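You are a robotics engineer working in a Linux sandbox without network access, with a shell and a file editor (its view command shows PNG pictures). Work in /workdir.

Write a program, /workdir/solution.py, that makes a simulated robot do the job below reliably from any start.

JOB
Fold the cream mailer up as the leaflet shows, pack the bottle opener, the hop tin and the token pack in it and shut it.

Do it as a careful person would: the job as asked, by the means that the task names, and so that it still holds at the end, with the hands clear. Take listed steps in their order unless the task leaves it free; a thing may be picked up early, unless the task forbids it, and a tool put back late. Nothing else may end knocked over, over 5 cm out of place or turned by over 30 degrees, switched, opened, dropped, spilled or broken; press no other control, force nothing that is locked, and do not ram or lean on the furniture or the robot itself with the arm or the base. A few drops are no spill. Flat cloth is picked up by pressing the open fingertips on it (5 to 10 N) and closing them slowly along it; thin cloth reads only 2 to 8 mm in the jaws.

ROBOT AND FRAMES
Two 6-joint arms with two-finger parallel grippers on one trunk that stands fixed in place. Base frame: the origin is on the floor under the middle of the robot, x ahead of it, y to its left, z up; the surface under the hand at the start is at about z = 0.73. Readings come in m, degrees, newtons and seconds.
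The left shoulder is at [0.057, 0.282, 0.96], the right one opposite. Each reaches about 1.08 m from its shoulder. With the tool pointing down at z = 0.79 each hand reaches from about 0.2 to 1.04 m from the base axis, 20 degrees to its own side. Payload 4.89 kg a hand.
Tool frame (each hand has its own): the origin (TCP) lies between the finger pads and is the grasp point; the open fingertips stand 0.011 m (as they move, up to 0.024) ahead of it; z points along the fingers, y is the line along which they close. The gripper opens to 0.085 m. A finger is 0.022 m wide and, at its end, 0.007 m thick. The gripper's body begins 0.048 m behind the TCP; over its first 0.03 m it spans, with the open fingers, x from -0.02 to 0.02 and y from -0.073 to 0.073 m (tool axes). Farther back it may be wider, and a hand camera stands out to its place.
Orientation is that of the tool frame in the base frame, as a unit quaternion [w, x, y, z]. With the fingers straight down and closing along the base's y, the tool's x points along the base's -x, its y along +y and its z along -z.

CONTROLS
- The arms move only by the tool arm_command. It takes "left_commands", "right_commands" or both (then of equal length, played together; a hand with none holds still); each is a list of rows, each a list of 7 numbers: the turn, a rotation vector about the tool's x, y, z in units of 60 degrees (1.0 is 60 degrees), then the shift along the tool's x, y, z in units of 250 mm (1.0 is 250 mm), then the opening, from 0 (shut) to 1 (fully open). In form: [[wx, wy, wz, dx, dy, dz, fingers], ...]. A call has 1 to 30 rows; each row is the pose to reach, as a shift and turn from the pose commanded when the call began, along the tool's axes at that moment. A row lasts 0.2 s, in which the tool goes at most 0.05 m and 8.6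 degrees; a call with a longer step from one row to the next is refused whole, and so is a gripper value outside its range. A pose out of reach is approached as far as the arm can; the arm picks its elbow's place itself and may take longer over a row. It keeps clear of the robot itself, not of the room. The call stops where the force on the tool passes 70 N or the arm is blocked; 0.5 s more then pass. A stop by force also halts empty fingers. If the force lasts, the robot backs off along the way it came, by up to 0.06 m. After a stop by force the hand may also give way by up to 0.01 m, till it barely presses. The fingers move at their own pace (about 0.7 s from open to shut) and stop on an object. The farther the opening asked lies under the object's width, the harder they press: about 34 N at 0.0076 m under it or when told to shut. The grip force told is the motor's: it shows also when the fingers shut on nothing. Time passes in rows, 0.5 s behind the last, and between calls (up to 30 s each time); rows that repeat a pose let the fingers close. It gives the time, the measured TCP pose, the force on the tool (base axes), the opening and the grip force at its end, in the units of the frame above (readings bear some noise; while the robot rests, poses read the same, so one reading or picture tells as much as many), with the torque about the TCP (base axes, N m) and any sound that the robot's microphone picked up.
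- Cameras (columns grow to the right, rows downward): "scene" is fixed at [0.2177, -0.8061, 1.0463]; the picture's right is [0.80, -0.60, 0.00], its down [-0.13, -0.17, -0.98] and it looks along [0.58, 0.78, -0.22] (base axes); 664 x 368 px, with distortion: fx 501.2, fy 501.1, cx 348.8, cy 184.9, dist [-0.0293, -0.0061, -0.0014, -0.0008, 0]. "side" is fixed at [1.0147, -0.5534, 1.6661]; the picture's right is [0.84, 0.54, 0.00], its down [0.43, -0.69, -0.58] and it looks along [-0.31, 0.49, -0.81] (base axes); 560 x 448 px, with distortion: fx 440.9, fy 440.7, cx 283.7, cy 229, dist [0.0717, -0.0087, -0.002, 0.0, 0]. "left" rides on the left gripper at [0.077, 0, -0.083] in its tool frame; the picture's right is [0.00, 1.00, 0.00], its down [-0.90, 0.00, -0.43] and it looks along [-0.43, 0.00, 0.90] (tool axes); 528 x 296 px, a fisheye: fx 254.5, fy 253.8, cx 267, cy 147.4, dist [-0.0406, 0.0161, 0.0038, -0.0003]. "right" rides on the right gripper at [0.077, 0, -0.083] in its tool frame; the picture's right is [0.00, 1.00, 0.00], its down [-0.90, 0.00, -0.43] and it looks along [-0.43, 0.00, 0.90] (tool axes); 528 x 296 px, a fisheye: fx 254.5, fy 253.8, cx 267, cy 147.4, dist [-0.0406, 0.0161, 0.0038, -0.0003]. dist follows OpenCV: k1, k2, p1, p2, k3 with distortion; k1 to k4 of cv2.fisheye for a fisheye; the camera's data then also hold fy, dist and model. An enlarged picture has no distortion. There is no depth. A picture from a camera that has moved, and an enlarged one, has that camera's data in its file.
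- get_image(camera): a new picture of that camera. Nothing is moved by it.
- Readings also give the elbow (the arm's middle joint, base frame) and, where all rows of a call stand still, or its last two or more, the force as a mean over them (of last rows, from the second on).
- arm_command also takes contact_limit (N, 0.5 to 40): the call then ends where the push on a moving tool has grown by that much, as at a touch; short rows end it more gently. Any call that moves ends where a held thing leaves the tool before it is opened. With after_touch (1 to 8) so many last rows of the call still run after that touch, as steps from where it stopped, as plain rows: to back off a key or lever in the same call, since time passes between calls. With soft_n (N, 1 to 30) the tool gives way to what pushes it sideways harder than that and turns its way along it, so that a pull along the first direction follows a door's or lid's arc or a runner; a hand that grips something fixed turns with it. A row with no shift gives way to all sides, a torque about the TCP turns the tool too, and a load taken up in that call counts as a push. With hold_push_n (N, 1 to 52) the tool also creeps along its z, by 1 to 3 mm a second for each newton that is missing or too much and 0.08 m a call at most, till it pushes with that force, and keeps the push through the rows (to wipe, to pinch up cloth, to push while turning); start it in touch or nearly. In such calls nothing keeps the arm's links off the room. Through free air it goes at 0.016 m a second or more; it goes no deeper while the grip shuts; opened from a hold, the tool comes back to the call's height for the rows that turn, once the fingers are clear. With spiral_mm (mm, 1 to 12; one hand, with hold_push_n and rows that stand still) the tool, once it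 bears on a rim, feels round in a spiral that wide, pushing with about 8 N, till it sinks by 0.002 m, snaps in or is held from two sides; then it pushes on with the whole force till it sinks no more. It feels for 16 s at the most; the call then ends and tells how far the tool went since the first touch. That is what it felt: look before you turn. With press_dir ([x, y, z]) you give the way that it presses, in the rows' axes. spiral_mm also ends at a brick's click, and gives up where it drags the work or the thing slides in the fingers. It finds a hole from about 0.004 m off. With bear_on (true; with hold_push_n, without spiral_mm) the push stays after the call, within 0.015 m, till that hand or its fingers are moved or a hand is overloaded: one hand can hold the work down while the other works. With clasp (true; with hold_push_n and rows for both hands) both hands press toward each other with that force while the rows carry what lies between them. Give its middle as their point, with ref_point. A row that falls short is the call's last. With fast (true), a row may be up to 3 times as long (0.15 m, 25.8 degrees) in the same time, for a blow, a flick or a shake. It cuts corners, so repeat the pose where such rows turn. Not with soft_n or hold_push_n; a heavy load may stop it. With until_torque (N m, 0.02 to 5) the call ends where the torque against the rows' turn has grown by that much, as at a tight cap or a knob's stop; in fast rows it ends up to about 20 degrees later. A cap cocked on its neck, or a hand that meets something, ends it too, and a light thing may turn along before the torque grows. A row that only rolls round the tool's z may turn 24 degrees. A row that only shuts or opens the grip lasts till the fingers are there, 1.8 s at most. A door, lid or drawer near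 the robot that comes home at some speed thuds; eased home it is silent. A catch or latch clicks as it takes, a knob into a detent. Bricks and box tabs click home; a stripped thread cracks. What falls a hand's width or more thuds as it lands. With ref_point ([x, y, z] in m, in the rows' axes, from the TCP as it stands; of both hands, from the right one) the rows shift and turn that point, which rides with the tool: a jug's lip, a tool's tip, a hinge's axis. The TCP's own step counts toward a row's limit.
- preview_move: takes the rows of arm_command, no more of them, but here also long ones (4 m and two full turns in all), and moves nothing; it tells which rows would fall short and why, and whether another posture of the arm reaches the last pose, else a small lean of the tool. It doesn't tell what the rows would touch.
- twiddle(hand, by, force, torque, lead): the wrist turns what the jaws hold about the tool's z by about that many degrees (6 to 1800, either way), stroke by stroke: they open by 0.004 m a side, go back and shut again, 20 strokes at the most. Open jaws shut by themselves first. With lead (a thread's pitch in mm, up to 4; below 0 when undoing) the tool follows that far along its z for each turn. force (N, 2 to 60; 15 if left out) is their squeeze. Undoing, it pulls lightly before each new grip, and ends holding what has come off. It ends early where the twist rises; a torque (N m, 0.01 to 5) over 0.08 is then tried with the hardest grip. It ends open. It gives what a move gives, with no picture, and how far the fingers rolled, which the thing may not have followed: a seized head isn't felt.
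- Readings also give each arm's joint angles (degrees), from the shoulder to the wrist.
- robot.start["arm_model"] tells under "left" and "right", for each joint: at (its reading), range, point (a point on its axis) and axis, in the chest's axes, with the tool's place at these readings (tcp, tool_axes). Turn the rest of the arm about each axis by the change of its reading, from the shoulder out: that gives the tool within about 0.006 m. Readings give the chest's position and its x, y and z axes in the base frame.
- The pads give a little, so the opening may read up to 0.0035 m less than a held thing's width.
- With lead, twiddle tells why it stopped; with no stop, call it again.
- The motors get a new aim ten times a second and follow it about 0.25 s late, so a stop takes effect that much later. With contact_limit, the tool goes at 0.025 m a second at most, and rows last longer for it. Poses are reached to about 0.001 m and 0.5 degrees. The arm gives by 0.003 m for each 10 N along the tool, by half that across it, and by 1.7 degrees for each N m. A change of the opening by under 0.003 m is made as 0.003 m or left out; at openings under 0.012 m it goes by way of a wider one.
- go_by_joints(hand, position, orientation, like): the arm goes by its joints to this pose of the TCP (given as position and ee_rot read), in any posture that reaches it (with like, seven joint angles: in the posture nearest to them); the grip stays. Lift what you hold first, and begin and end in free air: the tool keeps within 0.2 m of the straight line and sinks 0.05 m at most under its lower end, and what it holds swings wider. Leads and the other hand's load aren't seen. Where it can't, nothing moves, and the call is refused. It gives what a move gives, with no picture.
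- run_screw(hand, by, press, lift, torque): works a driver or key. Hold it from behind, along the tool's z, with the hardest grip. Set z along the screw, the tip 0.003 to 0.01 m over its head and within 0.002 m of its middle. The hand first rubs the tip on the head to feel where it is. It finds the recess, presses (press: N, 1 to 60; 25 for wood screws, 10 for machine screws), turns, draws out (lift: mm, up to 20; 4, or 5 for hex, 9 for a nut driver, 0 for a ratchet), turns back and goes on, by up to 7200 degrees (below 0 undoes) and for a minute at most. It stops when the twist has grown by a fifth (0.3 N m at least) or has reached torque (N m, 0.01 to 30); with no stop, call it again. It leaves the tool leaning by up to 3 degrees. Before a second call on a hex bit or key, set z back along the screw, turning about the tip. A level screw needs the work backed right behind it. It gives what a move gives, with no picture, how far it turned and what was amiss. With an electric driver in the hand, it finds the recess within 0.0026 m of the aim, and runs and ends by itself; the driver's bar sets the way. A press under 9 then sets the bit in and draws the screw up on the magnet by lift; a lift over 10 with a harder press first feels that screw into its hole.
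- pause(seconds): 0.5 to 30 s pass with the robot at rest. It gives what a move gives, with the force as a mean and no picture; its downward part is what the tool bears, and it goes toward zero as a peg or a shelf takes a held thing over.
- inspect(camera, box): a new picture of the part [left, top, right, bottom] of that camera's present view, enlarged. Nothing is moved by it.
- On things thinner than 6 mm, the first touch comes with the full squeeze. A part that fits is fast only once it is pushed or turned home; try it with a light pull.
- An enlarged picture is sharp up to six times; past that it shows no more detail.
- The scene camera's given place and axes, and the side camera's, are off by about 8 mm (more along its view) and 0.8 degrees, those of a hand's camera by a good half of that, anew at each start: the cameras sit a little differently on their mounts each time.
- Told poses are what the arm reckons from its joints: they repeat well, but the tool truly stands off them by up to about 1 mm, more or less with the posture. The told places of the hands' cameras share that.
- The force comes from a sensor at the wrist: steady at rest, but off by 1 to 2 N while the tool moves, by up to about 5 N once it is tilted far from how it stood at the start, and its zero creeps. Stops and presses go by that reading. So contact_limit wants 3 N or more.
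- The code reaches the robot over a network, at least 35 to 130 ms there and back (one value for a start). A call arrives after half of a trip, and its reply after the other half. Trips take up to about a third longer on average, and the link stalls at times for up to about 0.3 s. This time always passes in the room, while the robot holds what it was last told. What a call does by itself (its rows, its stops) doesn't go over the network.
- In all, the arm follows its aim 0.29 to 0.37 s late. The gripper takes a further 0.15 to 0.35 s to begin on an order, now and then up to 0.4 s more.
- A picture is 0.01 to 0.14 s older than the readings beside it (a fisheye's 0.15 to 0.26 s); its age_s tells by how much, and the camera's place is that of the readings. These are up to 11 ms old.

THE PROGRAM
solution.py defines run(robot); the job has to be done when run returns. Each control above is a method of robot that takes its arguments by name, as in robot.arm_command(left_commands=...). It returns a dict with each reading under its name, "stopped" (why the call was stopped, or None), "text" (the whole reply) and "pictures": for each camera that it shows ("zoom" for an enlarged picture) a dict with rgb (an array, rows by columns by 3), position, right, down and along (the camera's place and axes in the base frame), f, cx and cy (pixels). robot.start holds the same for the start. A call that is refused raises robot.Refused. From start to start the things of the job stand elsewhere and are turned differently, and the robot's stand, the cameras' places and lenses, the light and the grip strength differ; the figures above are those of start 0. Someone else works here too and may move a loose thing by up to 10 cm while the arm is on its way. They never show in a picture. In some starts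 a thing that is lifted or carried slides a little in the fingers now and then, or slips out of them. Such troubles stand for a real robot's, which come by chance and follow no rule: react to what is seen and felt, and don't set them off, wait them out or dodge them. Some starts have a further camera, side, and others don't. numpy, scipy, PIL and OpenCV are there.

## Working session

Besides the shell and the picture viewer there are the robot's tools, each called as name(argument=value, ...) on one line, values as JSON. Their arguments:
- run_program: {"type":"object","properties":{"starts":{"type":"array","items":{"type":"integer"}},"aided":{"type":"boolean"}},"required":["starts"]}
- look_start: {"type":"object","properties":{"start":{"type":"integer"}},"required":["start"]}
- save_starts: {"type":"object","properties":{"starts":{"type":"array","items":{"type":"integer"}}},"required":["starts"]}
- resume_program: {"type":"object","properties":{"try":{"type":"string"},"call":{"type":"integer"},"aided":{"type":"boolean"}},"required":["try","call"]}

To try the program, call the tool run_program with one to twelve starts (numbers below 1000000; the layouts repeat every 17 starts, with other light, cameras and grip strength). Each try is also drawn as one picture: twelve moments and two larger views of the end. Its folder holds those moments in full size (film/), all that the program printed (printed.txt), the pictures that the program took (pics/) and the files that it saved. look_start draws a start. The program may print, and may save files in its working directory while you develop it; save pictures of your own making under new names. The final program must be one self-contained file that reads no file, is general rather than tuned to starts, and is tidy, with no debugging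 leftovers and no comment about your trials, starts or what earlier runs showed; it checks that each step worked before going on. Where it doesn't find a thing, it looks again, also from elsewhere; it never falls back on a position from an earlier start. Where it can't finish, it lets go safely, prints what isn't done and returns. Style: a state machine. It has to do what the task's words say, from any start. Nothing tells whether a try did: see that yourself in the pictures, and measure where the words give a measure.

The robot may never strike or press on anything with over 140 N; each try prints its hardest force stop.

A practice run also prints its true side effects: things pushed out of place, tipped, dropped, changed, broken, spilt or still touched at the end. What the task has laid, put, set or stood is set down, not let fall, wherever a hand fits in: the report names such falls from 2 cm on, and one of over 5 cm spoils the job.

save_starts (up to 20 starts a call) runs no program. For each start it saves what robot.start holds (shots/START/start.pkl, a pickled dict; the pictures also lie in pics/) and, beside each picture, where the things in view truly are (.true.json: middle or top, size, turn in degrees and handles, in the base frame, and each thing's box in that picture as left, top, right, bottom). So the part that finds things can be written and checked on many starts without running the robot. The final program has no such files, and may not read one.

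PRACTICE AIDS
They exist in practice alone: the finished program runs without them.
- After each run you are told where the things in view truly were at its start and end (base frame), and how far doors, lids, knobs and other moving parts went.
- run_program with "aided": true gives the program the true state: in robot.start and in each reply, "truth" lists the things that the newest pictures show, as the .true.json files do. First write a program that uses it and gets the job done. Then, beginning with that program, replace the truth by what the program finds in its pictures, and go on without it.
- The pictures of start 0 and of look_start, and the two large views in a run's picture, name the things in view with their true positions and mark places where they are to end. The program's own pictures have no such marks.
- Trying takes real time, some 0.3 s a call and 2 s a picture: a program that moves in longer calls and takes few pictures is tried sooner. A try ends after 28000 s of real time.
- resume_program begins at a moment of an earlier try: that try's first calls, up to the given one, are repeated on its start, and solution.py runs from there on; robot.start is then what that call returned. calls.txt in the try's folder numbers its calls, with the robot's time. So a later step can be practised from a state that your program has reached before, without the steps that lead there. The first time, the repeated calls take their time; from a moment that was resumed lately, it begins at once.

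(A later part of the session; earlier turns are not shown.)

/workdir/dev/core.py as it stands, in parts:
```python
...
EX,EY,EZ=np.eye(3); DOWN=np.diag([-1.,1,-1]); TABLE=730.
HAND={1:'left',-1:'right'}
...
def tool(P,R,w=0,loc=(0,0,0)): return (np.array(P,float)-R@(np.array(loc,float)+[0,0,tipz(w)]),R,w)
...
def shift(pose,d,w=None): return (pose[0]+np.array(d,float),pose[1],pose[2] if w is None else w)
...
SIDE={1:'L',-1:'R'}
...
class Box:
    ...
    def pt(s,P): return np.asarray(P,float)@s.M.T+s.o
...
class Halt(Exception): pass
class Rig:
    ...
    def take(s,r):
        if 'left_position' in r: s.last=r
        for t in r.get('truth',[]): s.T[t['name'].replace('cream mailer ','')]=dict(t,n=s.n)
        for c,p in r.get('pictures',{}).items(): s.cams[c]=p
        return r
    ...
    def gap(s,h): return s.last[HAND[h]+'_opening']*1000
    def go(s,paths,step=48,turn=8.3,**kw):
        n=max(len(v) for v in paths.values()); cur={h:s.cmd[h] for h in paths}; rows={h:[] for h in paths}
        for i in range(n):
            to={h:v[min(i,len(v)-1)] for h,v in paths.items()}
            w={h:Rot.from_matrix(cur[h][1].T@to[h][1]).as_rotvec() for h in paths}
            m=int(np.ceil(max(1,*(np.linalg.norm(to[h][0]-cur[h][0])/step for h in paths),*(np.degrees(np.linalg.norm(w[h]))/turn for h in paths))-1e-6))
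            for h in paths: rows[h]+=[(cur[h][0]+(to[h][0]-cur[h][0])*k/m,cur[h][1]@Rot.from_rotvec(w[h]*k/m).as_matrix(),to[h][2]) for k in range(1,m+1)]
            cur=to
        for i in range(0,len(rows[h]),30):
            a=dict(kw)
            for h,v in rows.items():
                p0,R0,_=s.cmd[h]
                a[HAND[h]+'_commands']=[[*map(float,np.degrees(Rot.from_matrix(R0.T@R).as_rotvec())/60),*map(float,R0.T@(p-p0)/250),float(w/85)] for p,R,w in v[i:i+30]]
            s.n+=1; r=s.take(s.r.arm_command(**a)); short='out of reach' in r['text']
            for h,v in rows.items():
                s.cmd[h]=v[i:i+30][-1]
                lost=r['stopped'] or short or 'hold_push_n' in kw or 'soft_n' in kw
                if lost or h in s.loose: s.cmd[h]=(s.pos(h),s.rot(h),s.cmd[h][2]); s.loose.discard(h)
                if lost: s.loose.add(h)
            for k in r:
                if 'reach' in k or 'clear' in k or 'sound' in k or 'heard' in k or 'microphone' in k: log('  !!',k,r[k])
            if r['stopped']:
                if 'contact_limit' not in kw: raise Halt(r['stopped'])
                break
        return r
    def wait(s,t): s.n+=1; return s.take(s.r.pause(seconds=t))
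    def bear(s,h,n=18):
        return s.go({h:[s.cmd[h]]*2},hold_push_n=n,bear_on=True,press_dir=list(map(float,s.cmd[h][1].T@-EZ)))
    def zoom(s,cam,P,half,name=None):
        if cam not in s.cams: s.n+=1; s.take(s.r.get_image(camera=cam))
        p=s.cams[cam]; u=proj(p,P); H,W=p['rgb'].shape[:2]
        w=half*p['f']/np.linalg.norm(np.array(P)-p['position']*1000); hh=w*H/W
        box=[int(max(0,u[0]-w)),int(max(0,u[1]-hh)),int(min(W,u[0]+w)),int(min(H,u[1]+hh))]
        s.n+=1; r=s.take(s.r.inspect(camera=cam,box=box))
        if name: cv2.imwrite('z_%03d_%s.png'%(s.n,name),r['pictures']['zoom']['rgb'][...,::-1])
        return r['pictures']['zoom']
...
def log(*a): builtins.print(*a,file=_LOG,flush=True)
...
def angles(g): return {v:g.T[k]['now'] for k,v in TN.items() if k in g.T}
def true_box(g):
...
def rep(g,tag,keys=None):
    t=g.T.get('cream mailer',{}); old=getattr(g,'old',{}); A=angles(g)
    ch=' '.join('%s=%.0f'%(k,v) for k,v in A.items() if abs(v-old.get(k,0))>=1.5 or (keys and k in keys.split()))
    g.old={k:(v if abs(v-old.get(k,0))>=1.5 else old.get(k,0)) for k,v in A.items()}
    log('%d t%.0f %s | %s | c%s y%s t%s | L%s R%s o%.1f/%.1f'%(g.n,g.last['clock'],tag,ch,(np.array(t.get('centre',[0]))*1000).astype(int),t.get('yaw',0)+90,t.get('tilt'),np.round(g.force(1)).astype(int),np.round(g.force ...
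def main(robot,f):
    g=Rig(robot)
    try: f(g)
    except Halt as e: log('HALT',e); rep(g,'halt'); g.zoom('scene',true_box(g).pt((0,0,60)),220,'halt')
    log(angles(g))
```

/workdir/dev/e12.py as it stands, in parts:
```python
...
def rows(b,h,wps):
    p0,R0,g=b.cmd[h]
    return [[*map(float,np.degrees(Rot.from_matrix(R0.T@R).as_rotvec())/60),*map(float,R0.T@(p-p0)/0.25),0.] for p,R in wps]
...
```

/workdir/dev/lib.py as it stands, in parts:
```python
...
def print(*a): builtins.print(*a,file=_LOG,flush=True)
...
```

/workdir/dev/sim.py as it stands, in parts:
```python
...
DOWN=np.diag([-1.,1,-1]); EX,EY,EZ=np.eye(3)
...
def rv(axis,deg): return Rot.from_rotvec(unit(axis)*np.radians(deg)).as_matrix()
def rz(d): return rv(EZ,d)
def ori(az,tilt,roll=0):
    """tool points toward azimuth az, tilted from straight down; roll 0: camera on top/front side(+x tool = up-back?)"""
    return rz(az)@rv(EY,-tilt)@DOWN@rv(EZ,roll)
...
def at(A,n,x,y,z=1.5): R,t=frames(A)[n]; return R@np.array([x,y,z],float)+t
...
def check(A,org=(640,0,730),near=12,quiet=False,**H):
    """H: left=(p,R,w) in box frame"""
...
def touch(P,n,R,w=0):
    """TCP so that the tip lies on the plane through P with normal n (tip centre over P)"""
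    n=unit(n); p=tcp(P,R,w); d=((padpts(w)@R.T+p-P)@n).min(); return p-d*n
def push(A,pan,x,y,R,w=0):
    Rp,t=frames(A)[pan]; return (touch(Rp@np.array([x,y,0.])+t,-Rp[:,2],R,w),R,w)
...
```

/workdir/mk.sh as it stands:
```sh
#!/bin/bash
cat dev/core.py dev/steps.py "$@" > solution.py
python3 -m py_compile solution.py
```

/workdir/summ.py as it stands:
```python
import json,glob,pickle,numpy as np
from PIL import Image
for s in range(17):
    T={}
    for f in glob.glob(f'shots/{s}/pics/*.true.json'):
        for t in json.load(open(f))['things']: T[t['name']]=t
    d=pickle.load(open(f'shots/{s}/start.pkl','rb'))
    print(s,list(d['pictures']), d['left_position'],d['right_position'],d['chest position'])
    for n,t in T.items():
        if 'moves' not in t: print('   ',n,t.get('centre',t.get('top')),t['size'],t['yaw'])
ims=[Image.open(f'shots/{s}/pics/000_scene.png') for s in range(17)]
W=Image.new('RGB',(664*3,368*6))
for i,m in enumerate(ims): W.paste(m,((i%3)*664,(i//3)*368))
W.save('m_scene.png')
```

View /workdir/runs/020_start1/film.png

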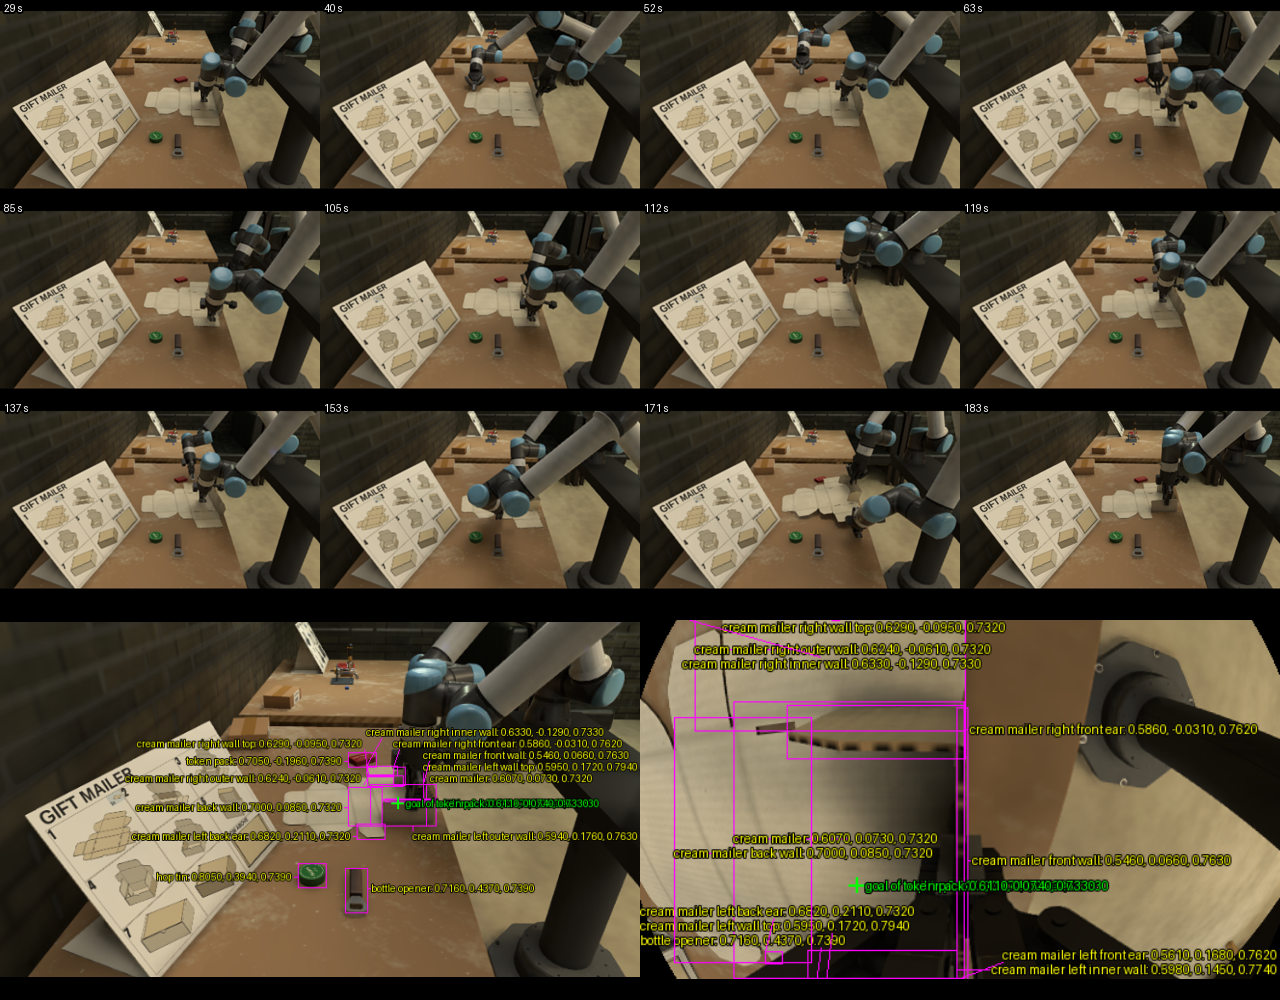

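```bash
cd /workdir; cat dev/e16.py; cat dev/e15.py | head -20; cat dev/sim.py; python3 summ.py 2>/dev/null | head -40
```

```text
def job(g):
    b=true_box(g); log(b)
    back_wall(g,b); pic(g,'scene','end'); log(true_box(g))
def run(robot): main(robot,job)
def job(g):
    pic(g,'side','s'); b=true_box(g); log(b)
    side_wall(g,b,1,76)
def run(robot): main(robot,job)
"""offline geometry (mm). Box frame: X toward lid, Y left, Z up from table."""
import numpy as np, cv2, pickle
from scipy.spatial.transform import Rotation as Rot
from scipy.spatial import cKDTree
np.set_printoptions(precision=1,suppress=True,linewidth=200)
DOWN=np.diag([-1.,1,-1]); EX,EY,EZ=np.eye(3)
def unit(a): a=np.array(a,float); return a/np.linalg.norm(a)
def rv(axis,deg): return Rot.from_rotvec(unit(axis)*np.radians(deg)).as_matrix()
def rz(d): return rv(EZ,d)
def ori(az,tilt,roll=0):
    """tool points toward azimuth az, tilted from straight down; roll 0: camera on top/front side(+x tool = up-back?)"""
    return rz(az)@rv(EY,-tilt)@DOWN@rv(EZ,roll)
# ---------- mailer
def mir(P): return [(x,-y) for x,y in P]
EAR=[(123,100),(121,132),(107.5,157),(69,157),(65,153),(65,100)]
PAN={}
def add(n,par,piv,ax,poly): PAN[n]=dict(par=par,piv=np.array([*piv,1.5]),ax=np.array(ax,float),poly=np.array(poly,float))
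add('base',None,(0,0),EX,[(-61.6,-103.2),(61.6,-103.2),(61.6,103.2),(-61.6,103.2)])
add('F','base',(-61.6,0),EY,[(-124.5,-100),(-61.6,-100),(-61.6,100),(-124.5,100)])
add('B','base',(61.6,0),-EY,[(124.5,-100),(61.6,-100),(61.6,100),(124.5,100)])
add('lid','B',(124.5,0),-EY,[(124.5,-93),(244,-93),(244,93),(124.5,93)])
add('flap','lid',(244,0),-EY,[(244,-88),(278,-88),(294,-82),(300.5,-66),(300.5,66),(294,82),(278,88),(244,88)])
for s,k in((1,'L'),(-1,'R')):
    m=(lambda P:P) if s>0 else mir
    add('eF'+k,'F',(0,100*s),EX*s,m([(-x,y) for x,y in EAR])); add('eB'+k,'B',(0,100*s),EX*s,m(EAR))
    add('o'+k,'base',(0,103.2*s),EX*s,m([(-63.5,103.2),(63.5,103.2),(63.5,166.3),(-63.5,166.3)]))
    add('t'+k,'o'+k,(0,166.3*s),EX*s,m([(-60,166.3),(60,166.3),(60,173.2),(-60,173.2)]))
    add('i'+k,'t'+k,(0,173.2*s),EX*s,m([(-59.5,173.2),(59.5,173.2),(56,234),(44,237),(-44,237),(-56,234)]))
    add('w'+k,'lid',(0,92*s),EX*s,m([(127,92),(140,119),(163,138),(177.5,146),(218,146),(237,92)]))
def frames(A):
    F={}
    for n,p in PAN.items():
        if p['par'] is None: F[n]=(np.eye(3),np.zeros(3)); continue
        R0,t0=F[p['par']]; R=rv(p['ax'],A.get(n,0)+1e-9)
        F[n]=(R0@R,t0+R0@(p['piv']-R@p['piv']))
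    return F
def at(A,n,x,y,z=1.5): R,t=frames(A)[n]; return R@np.array([x,y,z],float)+t
def polydist(P,poly):
    a=poly; b=np.roll(poly,-1,0); d=b-a
    t=np.clip(((P[:,None]-a)*d).sum(-1)/(d*d).sum(-1),0,1)
    D=np.linalg.norm(P[:,None]-a-t[...,None]*d,axis=-1).min(1)
    cr=d[:,0]*(P[:,None,1]-a[:,1])-d[:,1]*(P[:,None,0]-a[:,0])
    ins=(cr>=0).all(1)|(cr<=0).all(1)
    return np.where(ins,-D,D)
def pandist(P,A):
    out={}
    for n,(R,t) in frames(A).items():
        L=(P-t)@R; dz=np.abs(L[:,2]-1.5)-1.5; k=dz<40
        if not k.any(): out[n]=(99,0); continue
        dp=polydist(L[k,:2],PAN[n]['poly']); z=dz[k]
        d=np.where((dp<0)&(z<0),np.maximum(dp,z),np.hypot(np.maximum(dp,0),np.maximum(z,0)))
        i=d.argmin(); out[n]=(d[i],np.nonzero(k)[0][i])
    return out
# ---------- gripper
def prism(poly,x0,x1,ds):
    poly=np.array(poly,float); pts=[]
    edge=np.vstack([np.linspace(a,b,max(2,int(np.linalg.norm(b-a)/ds)+1)) for a,b in zip(poly,np.roll(poly,-1,0))])
    for x in np.linspace(x0,x1,max(2,int((x1-x0)/ds)+1)): pts.append(np.c_[np.full(len(edge),x),edge])
    lo,hi=poly.min(0),poly.max(0); G=np.stack(np.meshgrid(np.arange(lo[0],hi[0],ds),np.arange(lo[1],hi[1],ds)),-1).reshape(-1,2)
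    G=G[polydist(G,poly)<0]
    for x in(x0,x1): pts.append(np.c_[np.full(len(G),x),G])
    return np.vstack(pts)
def link(a,b,r):
    a,b=np.array(a),np.array(b); t=np.linspace(0,2*np.pi,9)[:-1]; c=np.c_[np.cos(t),np.sin(t)]*r
    return cv2.convexHull(np.vstack([a+c,b+c]).astype(np.float32))[:,0]
def tipz(w): return 9.5-44+np.sqrt(57.5**2-(w/2-5.7)**2)
_G={}
def gripper(w):
    w=round(w)
    if w in _G: return _G[w]
    h=w/2; tz=tipz(w); j=np.array([h+7.5,tz-44.6]); k=j+[18,-6.5]
    a=np.arctan2(37,44)-np.arctan2(h-5.7,tz+34.5); cp=np.array([30.6+31.5*np.cos(a)+4.1*np.sin(a),-85.1+31.5*np.sin(a)-4.1*np.cos(a)])
    parts={'pad':prism([(h,tz),(h+7.5,tz),(h+7.5,tz-37.5),(h,tz-37.5)],-11,11,2),
      'fol':prism([(h+7,tz-7),(h+13,tz-9),(h+15,tz-30),(k[0]+4,k[1]+3),(k[0]+3,k[1]-4),(h+2,tz-48)],-9,9,3),
      'spr':prism(link((13.2,-79.1),j,6),-19.5,19.5,4),'cpl':prism(link(k,cp,6),-13.5,13.5,4),'drv':prism(link(cp,(30.6,-85.1),8),-8,8,5)}
    parts={n:np.vstack([P,P*[1,-1,1]]) for n,P in parts.items()}
    t=np.linspace(0,2*np.pi,40); parts['body']=np.vstack([np.c_[38*np.cos(t),40*np.sin(t),0*t+z] for z in np.arange(-185,-84,6)]+[prism([(-40,-85),(-22,-66),(22,-66),(40,-85)],-30,30,5)])
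    parts['cam']=np.vstack([prism([(-20,-78),(20,-78),(20,-118),(-20,-118)],58,98,6),prism([(-15,-105),(15,-105),(15,-125),(-15,-125)],35,70,6),prism([(-15,-85),(15,-85),(15,-120),(-15,-120)],-55,-37,6)])
    _G[w]=(np.vstack(list(parts.values())),np.concatenate([[n]*len(P) for n,P in parts.items()])); return _G[w]
# ---------- arms (robot frame, mm)
AM=pickle.load(open('/workdir/shots/5/start.pkl','rb'))['arm_model']; J=[0,1,3,4,5,6]
def fk(h,q):
    m=AM[h]; R=np.eye(3); t=np.zeros(3); P=[]; A=[]
    for j,a in zip(J,q):
        p=np.array(m['point'][j])*1000+[0,0,960]; ax=unit(m['axis'][j]); P.append(R@p+t); A.append(R@ax)
        Rj=rv(ax,a-m['at'][j]+1e-9); t=t+R@(p-Rj@p); R=R@Rj
    return R@(np.array(m['tcp'])*1000+[0,0,960])+t,R@np.array(m['tool_axes']).T,np.array(P),np.array(A)
def ik1(h,p,R,q):
    q=np.array(q,float)
    for _ in range(40):
        p0,R0,P,A=fk(h,q); e=np.r_[(p-p0)/300,Rot.from_matrix(R@R0.T).as_rotvec()]
        if np.abs(e).max()<2e-3: return q,True
        Jm=np.r_[np.cross(A,p0-P).T/300,A.T]; d=Jm.T@np.linalg.solve(Jm@Jm.T+1e-4*np.eye(6),e); q+=np.degrees(d)*min(1,0.4/np.abs(d).max())
    return q,False
def ik(h,p,R,q=None):
    if q is None: q=[AM[h]['at'][j] for j in J]
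    p0,R0,_,_=fk(h,q); z0,z1=R0[:,2],R[:,2]; S=Rot.from_rotvec(unit(np.cross(z0,z1)+1e-9)*np.arccos(np.clip(z0@z1,-1,1))); tw=Rot.from_matrix((S.as_matrix()@R0).T@R).as_rotvec()
    for s in np.linspace(0,1,7)[1:]: q,ok=ik1(h,p0+(p-p0)*s,Rot.from_rotvec(S.as_rotvec()*s).as_matrix()@R0@Rot.from_rotvec(tw*s).as_matrix(),q)
    q[5]=(q[5]+180)%360-180
    return q,ok
def armpts(h,q):
    p,R,P,A=fk(h,q); w2=p-R[:,2]*242; el=P[2]; s=1 if h=='left' else -1; lat=A[1]*s
    segs=[(P[1],el-lat*131,55),(el-lat*131,el+lat*10,58),(el,P[3],42),(P[3]+lat*40,P[4],40),(P[4]-A[4]*np.sign(A[4]@(w2-P[4]))*25,w2,40),(w2-R[:,2]*25,w2+R[:,2]*60,40)]
    return np.vstack([np.c_[np.linspace(a,b,int(np.linalg.norm(b-a)/15)+2),np.full(int(np.linalg.norm(b-a)/15)+2,r)] for a,b,r in segs])
def tcp(P,R,w=0,loc=(0,0,0)): return np.array(P,float)-R@(np.array(loc,float)+[0,0,tipz(w)])
def check(A,org=(640,0,730),near=12,quiet=False,**H):
    """H: left=(p,R,w) in box frame"""
    org=np.array(org,float); G={}; S={}; out=[]
    for h,(p,R,w) in H.items():
        P,lab=gripper(w); G[h]=P@R.T+p; q,ok=ik(h,p+org,R); S[h]=armpts(h,q); S[h][:,:3]-=org
        txt=[]
        for nm,k in(('pad',lab=='pad'),('',lab!='pad')):
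            D=pandist(G[h][k],A); txt+=['%s/%s %.1f'%(lab[k][i],n,d) for n,(d,i) in D.items() if d<near]
        i=G[h][:,2].argmin(); za=(S[h][:,2]-S[h][:,3]).min()
        out.append('%s q%s%s low %s %.0f arm %.0f | %s'%(h[0],np.round(q).astype(int),'' if ok else ' NOIK',lab[i],G[h][i,2],za,', '.join(txt)))
    if len(H)==2:
        d,i=cKDTree(G['left']).query(G['right']); k=d.argmin(); a,b=S['left'],S['right']
        aa=(np.linalg.norm(a[:,None,:3]-b[None,:,:3],axis=-1)-a[:,None,3]-b[None,:,3]).min()
        ag=min((cKDTree(G[g]).query(S[s][:,:3])[0]-S[s][:,3]).min() for g,s in(('left','right'),('right','left')))
        out.append('HH %.0f (%s-%s) AA %.0f AG %.0f'%(d[k],gripper(H['left'][2])[1][i[k]],gripper(H['right'][2])[1][k],aa,ag))
    if not quiet: print('  '+'\n  '.join(out))
    return G,S
def draw(A,G,S,views=((0,89.9),(0,0),(90,0),(35,30)),sc=0.8,size=400,c=(0,0,100)):
    ims=[]
    for az,el in views:
        f=rz(az)@rv(EY,el)@EX; r=unit(np.cross(f,EZ)); d=np.cross(f,r); im=np.full((size,size,3),255,np.uint8)
        pr=lambda P:(np.c_[(P-c)@r,(P-c)@d]*sc+size/2).astype(int)
        for h in S:
            for u,s in zip(pr(S[h][:,:3]),S[h][:,3]): cv2.circle(im,tuple(map(int,u)),int(s*sc),(235,225,225) if h=='left' else (225,225,235),-1)
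        for h in G:
            u=pr(G[h]); k=((u>=0)&(u<size)).all(1); im[u[k,1],u[k,0]]=(200,80,0) if h=='left' else (0,60,200)
        for n,(R,t) in frames(A).items():
            P=np.c_[PAN[n]['poly'],np.full(len(PAN[n]['poly']),1.5)]@R.T+t; cv2.polylines(im,[pr(P)],True,(0,120,0),1,cv2.LINE_AA)
        cv2.rectangle(im,(0,0),(size-1,size-1),(0,0,0)); ims.append(im)
    return np.hstack(ims)
def T(tx=0,ty=0,roll=0): return rv(EX,ty+1e-9)@rv(EY,-tx+1e-9)@DOWN@rv(EZ,roll+1e-9)
def padpts(w=0): 
    return np.array([[x,y,tipz(w)] for x in(-11,11) for y in(-w/2-7.5,w/2+7.5)])
def touch(P,n,R,w=0):
    """TCP so that the tip lies on the plane through P with normal n (tip centre over P)"""
    n=unit(n); p=tcp(P,R,w); d=((padpts(w)@R.T+p-P)@n).min(); return p-d*n
def push(A,pan,x,y,R,w=0):
    Rp,t=frames(A)[pan]; return (touch(Rp@np.array([x,y,0.])+t,-Rp[:,2],R,w),R,w)
def hold(x,y,R,w=0): return (touch(np.array([x,y,3.]),EZ,R,w),R,w)
_c={}; exec(open('/workdir/dev/core.py').read()+open('/workdir/dev/steps.py').read(),_c)
globals().update({k:v for k,v in _c.items() if k not in('draw','check','frames','ik','fk','unit','rv','rz','J','T','_c','__builtins__')})
0 ['scene', 'right', 'left', 'side'] [0.6133, 0.2719, 1.0461] [0.6747, -0.3454, 1.0647] [-0.0002, -0.0001, 0.9599]
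    cream mailer [0.806, -0.091, 0.731] [0.206, 0.123, 0.003] 43.0
    bottle opener [0.862, 0.229, 0.739] [0.12, 0.038, 0.018] -94.0
    cream mailer inside [0.803, -0.088, 0.733] [0.162, 0.096] 43.0
    hop tin [0.66, 0.359, 0.739] [0.054, 0.054, 0.019] -175.0
    token pack [0.735, -0.421, 0.739] [0.075, 0.046, 0.018] 179.0
1 ['scene', 'right', 'left', 'side'] [0.6568, 0.3936, 1.039] [0.556, -0.0705, 1.0698] [0.0, -0.0, 0.9598]
    cream mailer [0.666, 0.11, 0.731] [0.206, 0.123, 0.003] -88.0
    bottle opener [0.716, 0.437, 0.739] [0.12, 0.038, 0.018] 91.0
    cream mailer inside [0.67, 0.11, 0.733] [0.162, 0.096] -88.0
    hop tin [0.805, 0.394, 0.739] [0.054, 0.054, 0.019] -58.0
    token pack [0.705, -0.196, 0.739] [0.075, 0.046, 0.018] -145.0
2 ['scene', 'right', 'left', 'side'] [0.5818, 0.4972, 1.0385] [0.5596, -0.0333, 0.9967] [-0.0, -0.0, 0.9598]
    cream mailer [0.74, 0.153, 0.731] [0.206, 0.123, 0.003] 64.0
    bottle opener [0.649, 0.463, 0.739] [0.12, 0.038, 0.018] -67.0
    cream mailer inside [0.736, 0.155, 0.733] [0.162, 0.096] 64.0
    hop tin [0.837, 0.443, 0.739] [0.054, 0.054, 0.019] -170.0
    token pack [0.97, -0.198, 0.739] [0.075, 0.046, 0.018] -109.0
3 ['scene', 'right', 'left', 'side'] [0.6206, 0.472, 1.0353] [0.6015, -0.094, 0.9862] [-0.0002, 0.0, 0.9602]
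    cream mailer [0.56, -0.003, 0.731] [0.206, 0.123, 0.003] 42.0
    bottle opener [0.562, 0.434, 0.739] [0.12, 0.038, 0.018] -75.0
    cream mailer inside [0.557, 0.0, 0.733] [0.162, 0.096] 42.0
    hop tin [0.674, 0.498, 0.739] [0.054, 0.054, 0.019] 59.0
    token pack [0.629, -0.288, 0.739] [0.075, 0.046, 0.018] -67.0
4 ['scene', 'right', 'left', 'side'] [0.517, 0.3992, 1.0616] [0.5605, -0.0076, 1.0065] [-0.0001, 0.0001, 0.9601]
    cream mailer [0.79, 0.267, 0.731] [0.206, 0.123, 0.003] 152.0
    bottle opener [0.807, 0.57, 0.739] [0.12, 0.038, 0.018] -4.0
    cream mailer inside [0.788, 0.263, 0.733] [0.162, 0.096] 152.0
    hop tin [0.845, 0.477, 0.739] [0.054, 0.054, 0.019] 173.0
    token pack [0.887, -0.203, 0.739] [0.075, 0.046, 0.018] 37.0
5 ['scene', 'right', 'left', 'side'] [0.5122, 0.3098, 1.0294] [0.598, -0.2046, 1.0377] [-0.0001, 0.0, 0.9601]
    cream mailer [0.607, -0.006, 0.731] [0.206, 0.123, 0.003] -107.0
    bottle opener [0.546, 0.314, 0.739] [0.12, 0.038, 0.018] -37.0
    cream mailer inside [0.611, -0.007, 0.733] [0.162, 0.096] -107.0
    hop tin [0.664, 0.386, 0.739] [0.054, 0.054, 0.019] 82.0
    token pack [0.641, -0.401, 0.739] [0.075, 0.046, 0.018] -175.0
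6 ['scene', 'right', 'left', 'side'] [0.6892, 0.3305, 1.0486] [0.6821, -0.2116, 0.9709] [-0.0001, -0.0001, 0.9601]
    cream mailer [0.656, -0.008, 0.731] [0.206, 0.123, 0.003] -102.0
    bottle opener [0.634, 0.326, 0.739] [0.12, 0.038, 0.018] -9.0
    cream mailer inside [0.66, -0.009, 0.733] [0.162, 0.096] -102.0
```

```bash
cd /workdir; cp dev/steps.py dev/steps_old.py; python3 - <<'E'
import re
s=open('dev/core.py').read()
old=s[s.index("            if r['stopped']:\n"):s.index("        return r\n    def wait")]
new='''            if r['stopped']:
                s.loose|=set(HAND); log('  stop:',r['stopped'][:110])
                if 'left the tool' in r['stopped'] and again>0:
                    k=i+int(re.search(r'row (\\d+)',r['stopped']).group(1))-1 if 'row ' in r['stopped'] else len(rows[h])-1
                    return s.go({h:v[k:] for h,v in rows.items()},step,turn,again-1,**kw)
                if 'contact_limit' not in kw: raise Halt(r['stopped'])
                break
'''
s=s.replace(old,new).replace("def go(s,paths,step=48,turn=8.3,**kw)","def go(s,paths,step=48,turn=8.3,again=4,**kw)").replace("import numpy as np, cv2","import re, numpy as np, cv2")
open('dev/core.py','w').write(s)
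E
cat > dev/steps.py <<'E'
def snap(g,b,name,cam='scene',z=50,half=240): g.zoom(cam,b.pt((20,0,z)),half,name)
def pic(g,cam,name):
    g.n+=1; r=g.take(g.r.get_image(camera=cam)); cv2.imwrite('z_%03d_%s.png'%(g.n,name),r['pictures'][cam]['rgb'][...,::-1])
def cage(g,a,b):
    def pose(B,s,gap,z): return B(tool((-s*(74.5+gap),s*(164.5+gap),z),DOWN))
    g.go({s:[pose(a,s,4,60),pose(a,s,4,6)] for s in HAND})
    g.go({s:[pose(a,s,4,0),pose(a,s,0.5,0)] for s in HAND},step=8); rep(g,'caged')
    n=int(max(np.hypot(b.x-a.x,b.y-a.y)/25,abs(b.yaw-a.yaw)/6))+1
    mid=[Box(a.x+(b.x-a.x)*k/n,a.y+(b.y-a.y)*k/n,a.yaw+(b.yaw-a.yaw)*k/n) for k in range(1,n+1)]
    g.go({s:[pose(m,s,0.5,0) for m in mid]+[pose(b,s,0.5,0)] for s in HAND}); rep(g,'moved')
    g.go({s:[pose(b,s,3,1),pose(b,s,3,60)] for s in HAND}); rep(g,'up')
def hold(x,y,R,z=0): return touch((x,y,3+z),EZ,R)
def ramp(P,R,s=20):
    """the narrow side of the shut fingers (tool -x) carries point P, s mm above the tip"""
    return tool(P,R,0,(-11,0,-s))
def front_wall(g,b):
    RH=ori(0,-28); RP=ori(20,10); Y=-30; RC=ori(22,20)
    edge=lambda th: at({'F':th},'F',-124.5,Y,0)
    g.go({1:[b(hold(18,10,RH,60)),b(hold(18,10,RH,3))],-1:[b(shift(ramp(edge(0),RP),(-25,0,90))),b(shift(ramp(edge(0),RP),(-10,0,0)))]})
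    g.bear(1,22); rep(g,'hold')
    g.go({-1:[b(shift(ramp(edge(0),RP),(0,0,-12)))]+[b(ramp(edge(t),RP)) for t in(0,10,20,30)]},step=10); rep(g,'F30','F')
    g.go({-1:[b(ramp(edge(t),RP)) for t in(40,50,60,70)]+[b(push({'F':t},'F',-108,Y,ori(20+(t-80)/20,10+(t-80)/4))) for t in(80,90,100,110,120)]+[b(push({'F':t},'F',-108,Y,RC)) for t in(128,135,141,146,146)]}); rep(g,'F146','F eFL')
    g.wait(12); rep(g,'dwell','F eFL')
    g.go({-1:[b(push({'F':t},'F',-108,Y,RC)) for t in(130,110,90,70)]+[b(shift(push({'F':70},'F',-108,Y,RC),(-10,-40,60)))]}); rep(g,'rel','F eFL')
    g.go({1:[b(hold(18,10,RH,100))]}); rep(g,'free','F')
def pinch(s,th,w,y=0,r=30,z=0,lean=0):
    """grip on the front wall standing at th degrees, tip r mm from its crease"""
    R=rv(EY,th-90)@ori(0,-s*lean,s*90)
    return tool(at({'F':th},'F',-61.6-r,y)+[0,0,z],R,3)[:2]+(w,)
def turned(pose,R,c,d=0): return (R@(pose[0]-c)+c+d,R@pose[1],pose[2])
def back_wall(g,b,F=82):
    RP=ori(0,58,90); X=268; c=np.array([-61.6,25,1.5])
    onto=lambda P,s=22: tool(P,RP,0,(11,-7.5,-s))
    under=lambda th: onto(at({'B':th-5,'lid':7},'flap',X-4,-88,0))
    Rr=rv(EX,-8); up=np.array([0,0,115.])
    low=touch((X-8,-66,2),EZ,RP); P=lambda th,w=0: pinch(1,th,w,25)
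    g.go({1:[b(shift(P(F,30),(-10,0,70))),b(P(F,30))],-1:[b(shift(low,(0,-100,120))),b(shift(low,(0,-100,5)))]})
    g.go({1:[b(P(F))]}); rep(g,'pinch','F')
    g.go({1:[b(turned(P(F-10),Rr,c,up))]},step=30); rep(g,'lifted','F B')
    g.go({-1:[b(low)]},step=25); rep(g,'under')
    g.go({-1:[b(under(11))]},step=25)
    g.go({1:[b(shift(P(F),(0,0,1)))]},step=25); rep(g,'down','F B')
    RH=ori(5,-28)
    g.go({1:[b(P(F,30))]})
    g.go({1:[b(shift(P(F,30),(-10,0,60))),b(hold(5,0,RH,75)),b(hold(5,0,RH,6))]}); rep(g,'open','F B')
    g.bear(1,20); rep(g,'hold','B')
    g.go({-1:[b(under(t)) for t in range(15,91,5)]}); rep(g,'B90','B lid flap')
    g.go({-1:[b(under(t)) for t in range(80,39,-10)]}); rep(g,'rel','B lid')
    H=lambda z: hold(-15,170,ori(0,-30),z)
    g.go({1:[b(hold(5,0,RH,20)),b(H(20)),b(H(3))]}); g.bear(1,22); rep(g,'hold2')
    RV=ori(-10,15,90); RM=rz(25)@ori(0,45,90)
    g.go({-1:[b(under(t)) for t in range(50,101,10)]+[b(push({'B':t},'flap',X,-66,rz(15)@RP)) for t in(112,120,126)]}); rep(g,'B126','B lid')
    g.go({-1:[b(push({'B':126},'lid',190,-40,RM)),b(push({'B':126},'B',110,-10,RV))]},step=30); rep(g,'slid','B lid')
    g.go({-1:[b(push({'B':t},'B',110,-10,RV)) for t in(134,140,145,150,150)]}); rep(g,'B150','B eBL')
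    g.wait(12); rep(g,'dwell','B eBL')
    g.go({-1:[b(push({'B':t},'B',110,-10,RV)) for t in(135,115)]+[b(tool((150,-10,60),RV))]},step=30); rep(g,'rel','B lid eBL eBR')
    g.go({-1:[b(tool((150,-225,110),RV))],1:[b(H(110))]}); rep(g,'free','B lid')
def ear_path(s,f,W):
    """s side, f -1 front / +1 back"""
    wall='B' if f>0 else 'F'; n='e'+wall+SIDE[s]
    P=lambda th,gap=0: push({wall:W,n:th},n,f*97,s*140,ori(f*(th/6-18),-50*s),gap=gap)
    return n,P
def grab(g,b,h,F=84,other=None):
    y=45*h; paths={h:[b(pinch(h,F,30,y,z=75)),b(pinch(h,F,30,y))]}
    if other: paths[-h]=other
    g.go(paths); g.go({h:[b(pinch(h,F,0,y))]}); g.go({h:[b(pinch(h,88,0,y))]}); rep(g,'pinch','F')
def drop(g,b,h,other=None):
    y=45*h; g.go({h:[b(pinch(h,88,30,y))]}); paths={h:[b(pinch(h,88,30,y,z=85))]}
    if other: paths[-h]=other
    g.go(paths)
def ears(g,b,s,B=85):
    for f in(-1,1):
        n,P=ear_path(s,f,B if f>0 else 88)
        g.go({s:[b(shift(P(-25,6),(0,45*s,0))),b(P(-25,6))]})
        g.go({s:[b(P(t)) for t in(-10,10,30)]}); rep(g,n+' 30',n+' F B')
        g.go({s:[b(P(t)) for t in(50,70,90)]}); rep(g,n+' 90',n+' F B')
        g.go({s:[b(P(t)) for t in(110,125,138,146,146)]}); rep(g,n+' 146',n+' F B')
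        g.wait(3)
        g.go({s:[b(P(t)) for t in(130,110,90,70)]+[b(shift(P(70),(0,75*s,0)))]}); rep(g,'rel',n+' F B')
def ear_start(b,s):
    n,P=ear_path(s,-1,88); return [b(shift(P(-25,6),(0,60*s,90))),b(shift(P(-25,6),(0,45*s,0)))]
def side_paths(s):
    k=SIDE[s]; X=0; R=ori(0,-45*s)
    under=lambda th,up=24: tool(at({'o'+k:th},'i'+k,X,234*s,0),R,0,(0,-14.5*s,-up))
    def roll(phi,lean,w=None):
        t=min(95,phi*0.8); A={'o'+k:90,'t'+k:t,'i'+k:phi-t}; P=at(A,'i'+k,X,213*s,0); Rr=ori(0,-lean*s)
        if w is None: w=(105.5-abs(P[1]))/np.cos(np.radians(lean))
        return tool(P,Rr,w,(0,-s*w/2,0))
    return k,X,R,under,roll
def side_wall(g,b,s,tilt):
    k,X,R,under,roll=side_paths(s); keys='F B o%s t%s i%s eF%s eB%s'%((k,)*5); y=-45*s
    low=touch((X,228*s,2),EZ,R)
    g.go({s:[b(shift(low,(0,35*s,60))),b(shift(low,(0,30*s,0)))]})
    g.go({-s:[b(pinch(-s,88-tilt,0,y,z=50))]},step=25); rep(g,'lifted')
    g.go({s:[b(low)]},step=15); rep(g,'under')
    g.go({-s:[b(pinch(-s,90,0,y,z=0))],s:[b(under(17))]},step=20); rep(g,'down',keys)
    g.go({s:[b(under(t)) for t in(25,35,45)]+[b(push({'o'+k:t},'i'+k,X,213*s,R)) for t in(55,65,75,85,90)]}); rep(g,'o90',keys)
    g.go({s:[b(push({'o'+k:90,'t'+k:t},'i'+k,X,213*s,R)) for t in(15,30)]}); rep(g,'phi30',keys)
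    g.go({s:[b(roll(30,45,50))]*3}); rep(g,'opened',keys)
    g.go({s:[b(roll(phi,lean,50)) for phi,lean in((45,42),(60,38),(75,32),(90,25),(102,18),(115,12))]}); rep(g,'phi115',keys)
    for phi,lean in((135,0),(150,0),(165,0),(180,0)):
        g.go({s:[b(roll(phi,lean))]*2}); rep(g,'phi%d'%phi,keys)
        if phi in(150,180): pic(g,HAND[s],'phi%d'%phi)
    p=roll(180,0); g.go({s:[b(shift(p,(0,0,0),0))]}); rep(g,'squeeze',keys)
    g.go({s:[b(shift(p,(0,0,0),30))]}); rep(g,'open',keys)
    g.go({s:[b(shift(p,(0,0,80),30))]}); rep(g,'up',keys); pic(g,HAND[s],'up')
E
cat > dev/e18.py <<'E'
def job(g):
    a=true_box(g); log(a); b=Box(490+92,60,0)
    cage(g,a,b); pic(g,'scene','caged'); b=true_box(g); log(b)
    front_wall(g,b); pic(g,'scene','F'); b=true_box(g); log(b)
    back_wall(g,b); snap(g,b,'B'); b=true_box(g); log(b)
    grab(g,b,1,other=[b(tool((0,-260,130),ori(10,45)))]+ear_start(b,-1)); ears(g,b,-1,angles(g)['B'])
    drop(g,b,1,[b(tool((0,-230,150),ori(0,20)))]); snap(g,b,'earsR'); b=true_box(g); log(b)
    g.go({1:[b(tool((-60,200,150),ori(10,-45)))]})
    grab(g,b,-1,other=ear_start(b,1)); ears(g,b,1,angles(g)['B']); snap(g,b,'earsL'); b=true_box(g); log(b)
    side_wall(g,b,1,10); snap(g,b,'sideL')
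def run(robot): main(robot,job)
E
./mk.sh dev/e18.py; cat > t.py <<'E'
import sys; sys.path.insert(0,'dev')
from sim import *
org=(590,60,730)
print('F crease'); check({'F':142},org,left=hold(18,10,ori(0,-28)),right=push({'F':146},'F',-108,-30,ori(22,20)))
A={'F':88,'B':85}
for s in(-1,1):
  for f in(-1,1):
    n,P=ear_path(s,f,85 if f>0 else 88)
    for t in(-25,30,90,146):
        print(n,t); A[n]=max(t,-5); check(A,org,near=8,**{HAND[s]:P(t,6 if t<0 else 0),HAND[-s]:pinch(-s,88,0,-45*s)})
    A[n]=82
E
python3 t.py
```

```text
F crease
  l q[  9  39 109 152  62  11] low pad 3 arm 147 | pad/base 0.0, fol/base 5.4, spr/F 9.6
  r q[ 28  38 115 182  84  33] low pad 26 arm 163 | pad/F -1.5, fol/F 3.3
  HH 40 (cpl-fol) AA 156 AG 96
eFR -25
  r q[  5  46 140 223  48  30] low pad 27 arm 79 | 
  l q[ 21  28 114 144  91 -69] low pad 31 arm 175 | pad/F -1.5, fol/F 2.4
  HH 144 (cam-cpl) AA 264 AG 186
eFR 30
  r q[  1  40 132 193  42  16] low pad 30 arm 118 | pad/eFR 0.0, fol/eFR 4.6
  l q[ 21  28 114 144  91 -69] low pad 31 arm 175 | pad/F -1.5, fol/F 2.4
  HH 151 (cam-cpl) AA 267 AG 191
eFR 90
  r q[  4  39 120 169  41  10] low pad 32 arm 130 | pad/eFR 0.0, fol/eFR 3.4
  l q[ 21  28 114 144  91 -69] low pad 31 arm 175 | pad/F -1.5, fol/F 2.4
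  HH 121 (cam-cpl) AA 238 AG 164
eFR 146
  r q[  7  40 113 152  40   4] low pad 31 arm 129 | pad/eFR 0.0, fol/eFR 4.5
  l q[ 21  28 114 144  91 -69] low pad 31 arm 175 | pad/F -1.5, fol/F 2.4
  HH 90 (cam-cpl) AA 210 AG 138
eBR -25
  r q[  2  53  75  98  44 -21] low pad 25 arm 116 | 
  l q[ 21  28 114 144  91 -69] low pad 31 arm 175 | pad/F -1.5, fol/F 2.4
  HH 199 (cpl-pad) AA 319 AG 252
eBR 30
  r q[  1  44  95 120  42 -14] low pad 30 arm 126 | pad/eBR 0.0, fol/eBR 4.1
  l q[ 21  28 114 144  91 -69] low pad 31 arm 175 | pad/F -1.5, fol/F 2.4
  HH 186 (cam-fol) AA 306 AG 229
eBR 90
  r q[  4  41 108 149  40   2] low pad 34 arm 132 | pad/eBR 0.0, fol/eBR 3.4
  l q[ 21  28 114 144  91 -69] low pad 31 arm 175 | pad/F -1.5, fol/F 2.4
  HH 138 (cam-cpl) AA 252 AG 180
eBR 146
  r q[  7  44 111 173  42  18] low pad 33 arm 130 | pad/eBR 0.0, fol/eBR 4.9, cam/wR 4.5
  l q[ 21  28 114 144  91 -69] low pad 31 arm 175 | pad/F -1.5, fol/F 2.4
  HH 107 (cam-cpl) AA 213 AG 150
eFL -25
  l q[-16  41 149 205  38   2] low pad 27 arm 117 | 
  r q[ 31  35 101 138  91 -59] low pad 31 arm 175 | pad/F -1.5, fol/F 2.4
  HH 144 (cpl-cam) AA 264 AG 186
eFL 30
  l q[-16  33 138 172  39  -9] low pad 30 arm 125 | pad/eFL 0.0, fol/eFL 4.6
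  r q[ 31  35 101 138  91 -59] low pad 31 arm 175 | pad/F -1.5, fol/F 2.4
  HH 151 (cpl-cam) AA 267 AG 191
eFL 90
  l q[-10  33 125 151  40 -12] low pad 32 arm 130 | pad/eFL 0.0, fol/eFL 3.4
  r q[ 31  35 101 138  91 -59] low pad 31 arm 175 | pad/F -1.5, fol/F 2.4
  HH 121 (cpl-cam) AA 238 AG 164
eFL 146
  l q[ -5  34 118 136  42 -16] low pad 31 arm 129 | pad/eFL 0.0, fol/eFL 4.5
  r q[ 31  35 101 138  91 -59] low pad 31 arm 175 | pad/F -1.5, fol/F 2.4
  HH 90 (cpl-cam) AA 210 AG 138
eBL -25
  l q[ -7  51  77  90  49 -32] low pad 25 arm 116 | 
  r q[ 31  35 101 138  91 -59] low pad 31 arm 175 | pad/F -1.5, fol/F 2.4
  HH 199 (pad-cpl) AA 273 AG 252
eBL 30
  l q[-10  42  96 109  46 -28] low pad 30 arm 126 | pad/eBL 0.0, fol/eBL 4.1
  r q[ 31  35 101 138  91 -59] low pad 31 arm 175 | pad/F -1.5, fol/F 2.4
  HH 186 (fol-cam) AA 293 AG 229
eBL 90
  l q[ -8  37 112 134  42 -16] low pad 34 arm 132 | pad/eBL 0.0, fol/eBL 3.4
  r q[ 31  35 101 138  91 -59] low pad 31 arm 175 | pad/F -1.5, fol/F 2.4
  HH 138 (cpl-cam) AA 252 AG 180
eBL 146
  l q[ -5  39 118 160  40  -1] low pad 33 arm 130 | pad/eBL 0.0, fol/eBL 4.9, cam/wL 4.5
  r q[ 31  35 101 138  91 -59] low pad 31 arm 175 | pad/F -1.5, fol/F 2.4
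  HH 107 (cpl-cam) AA 213 AG 150
```

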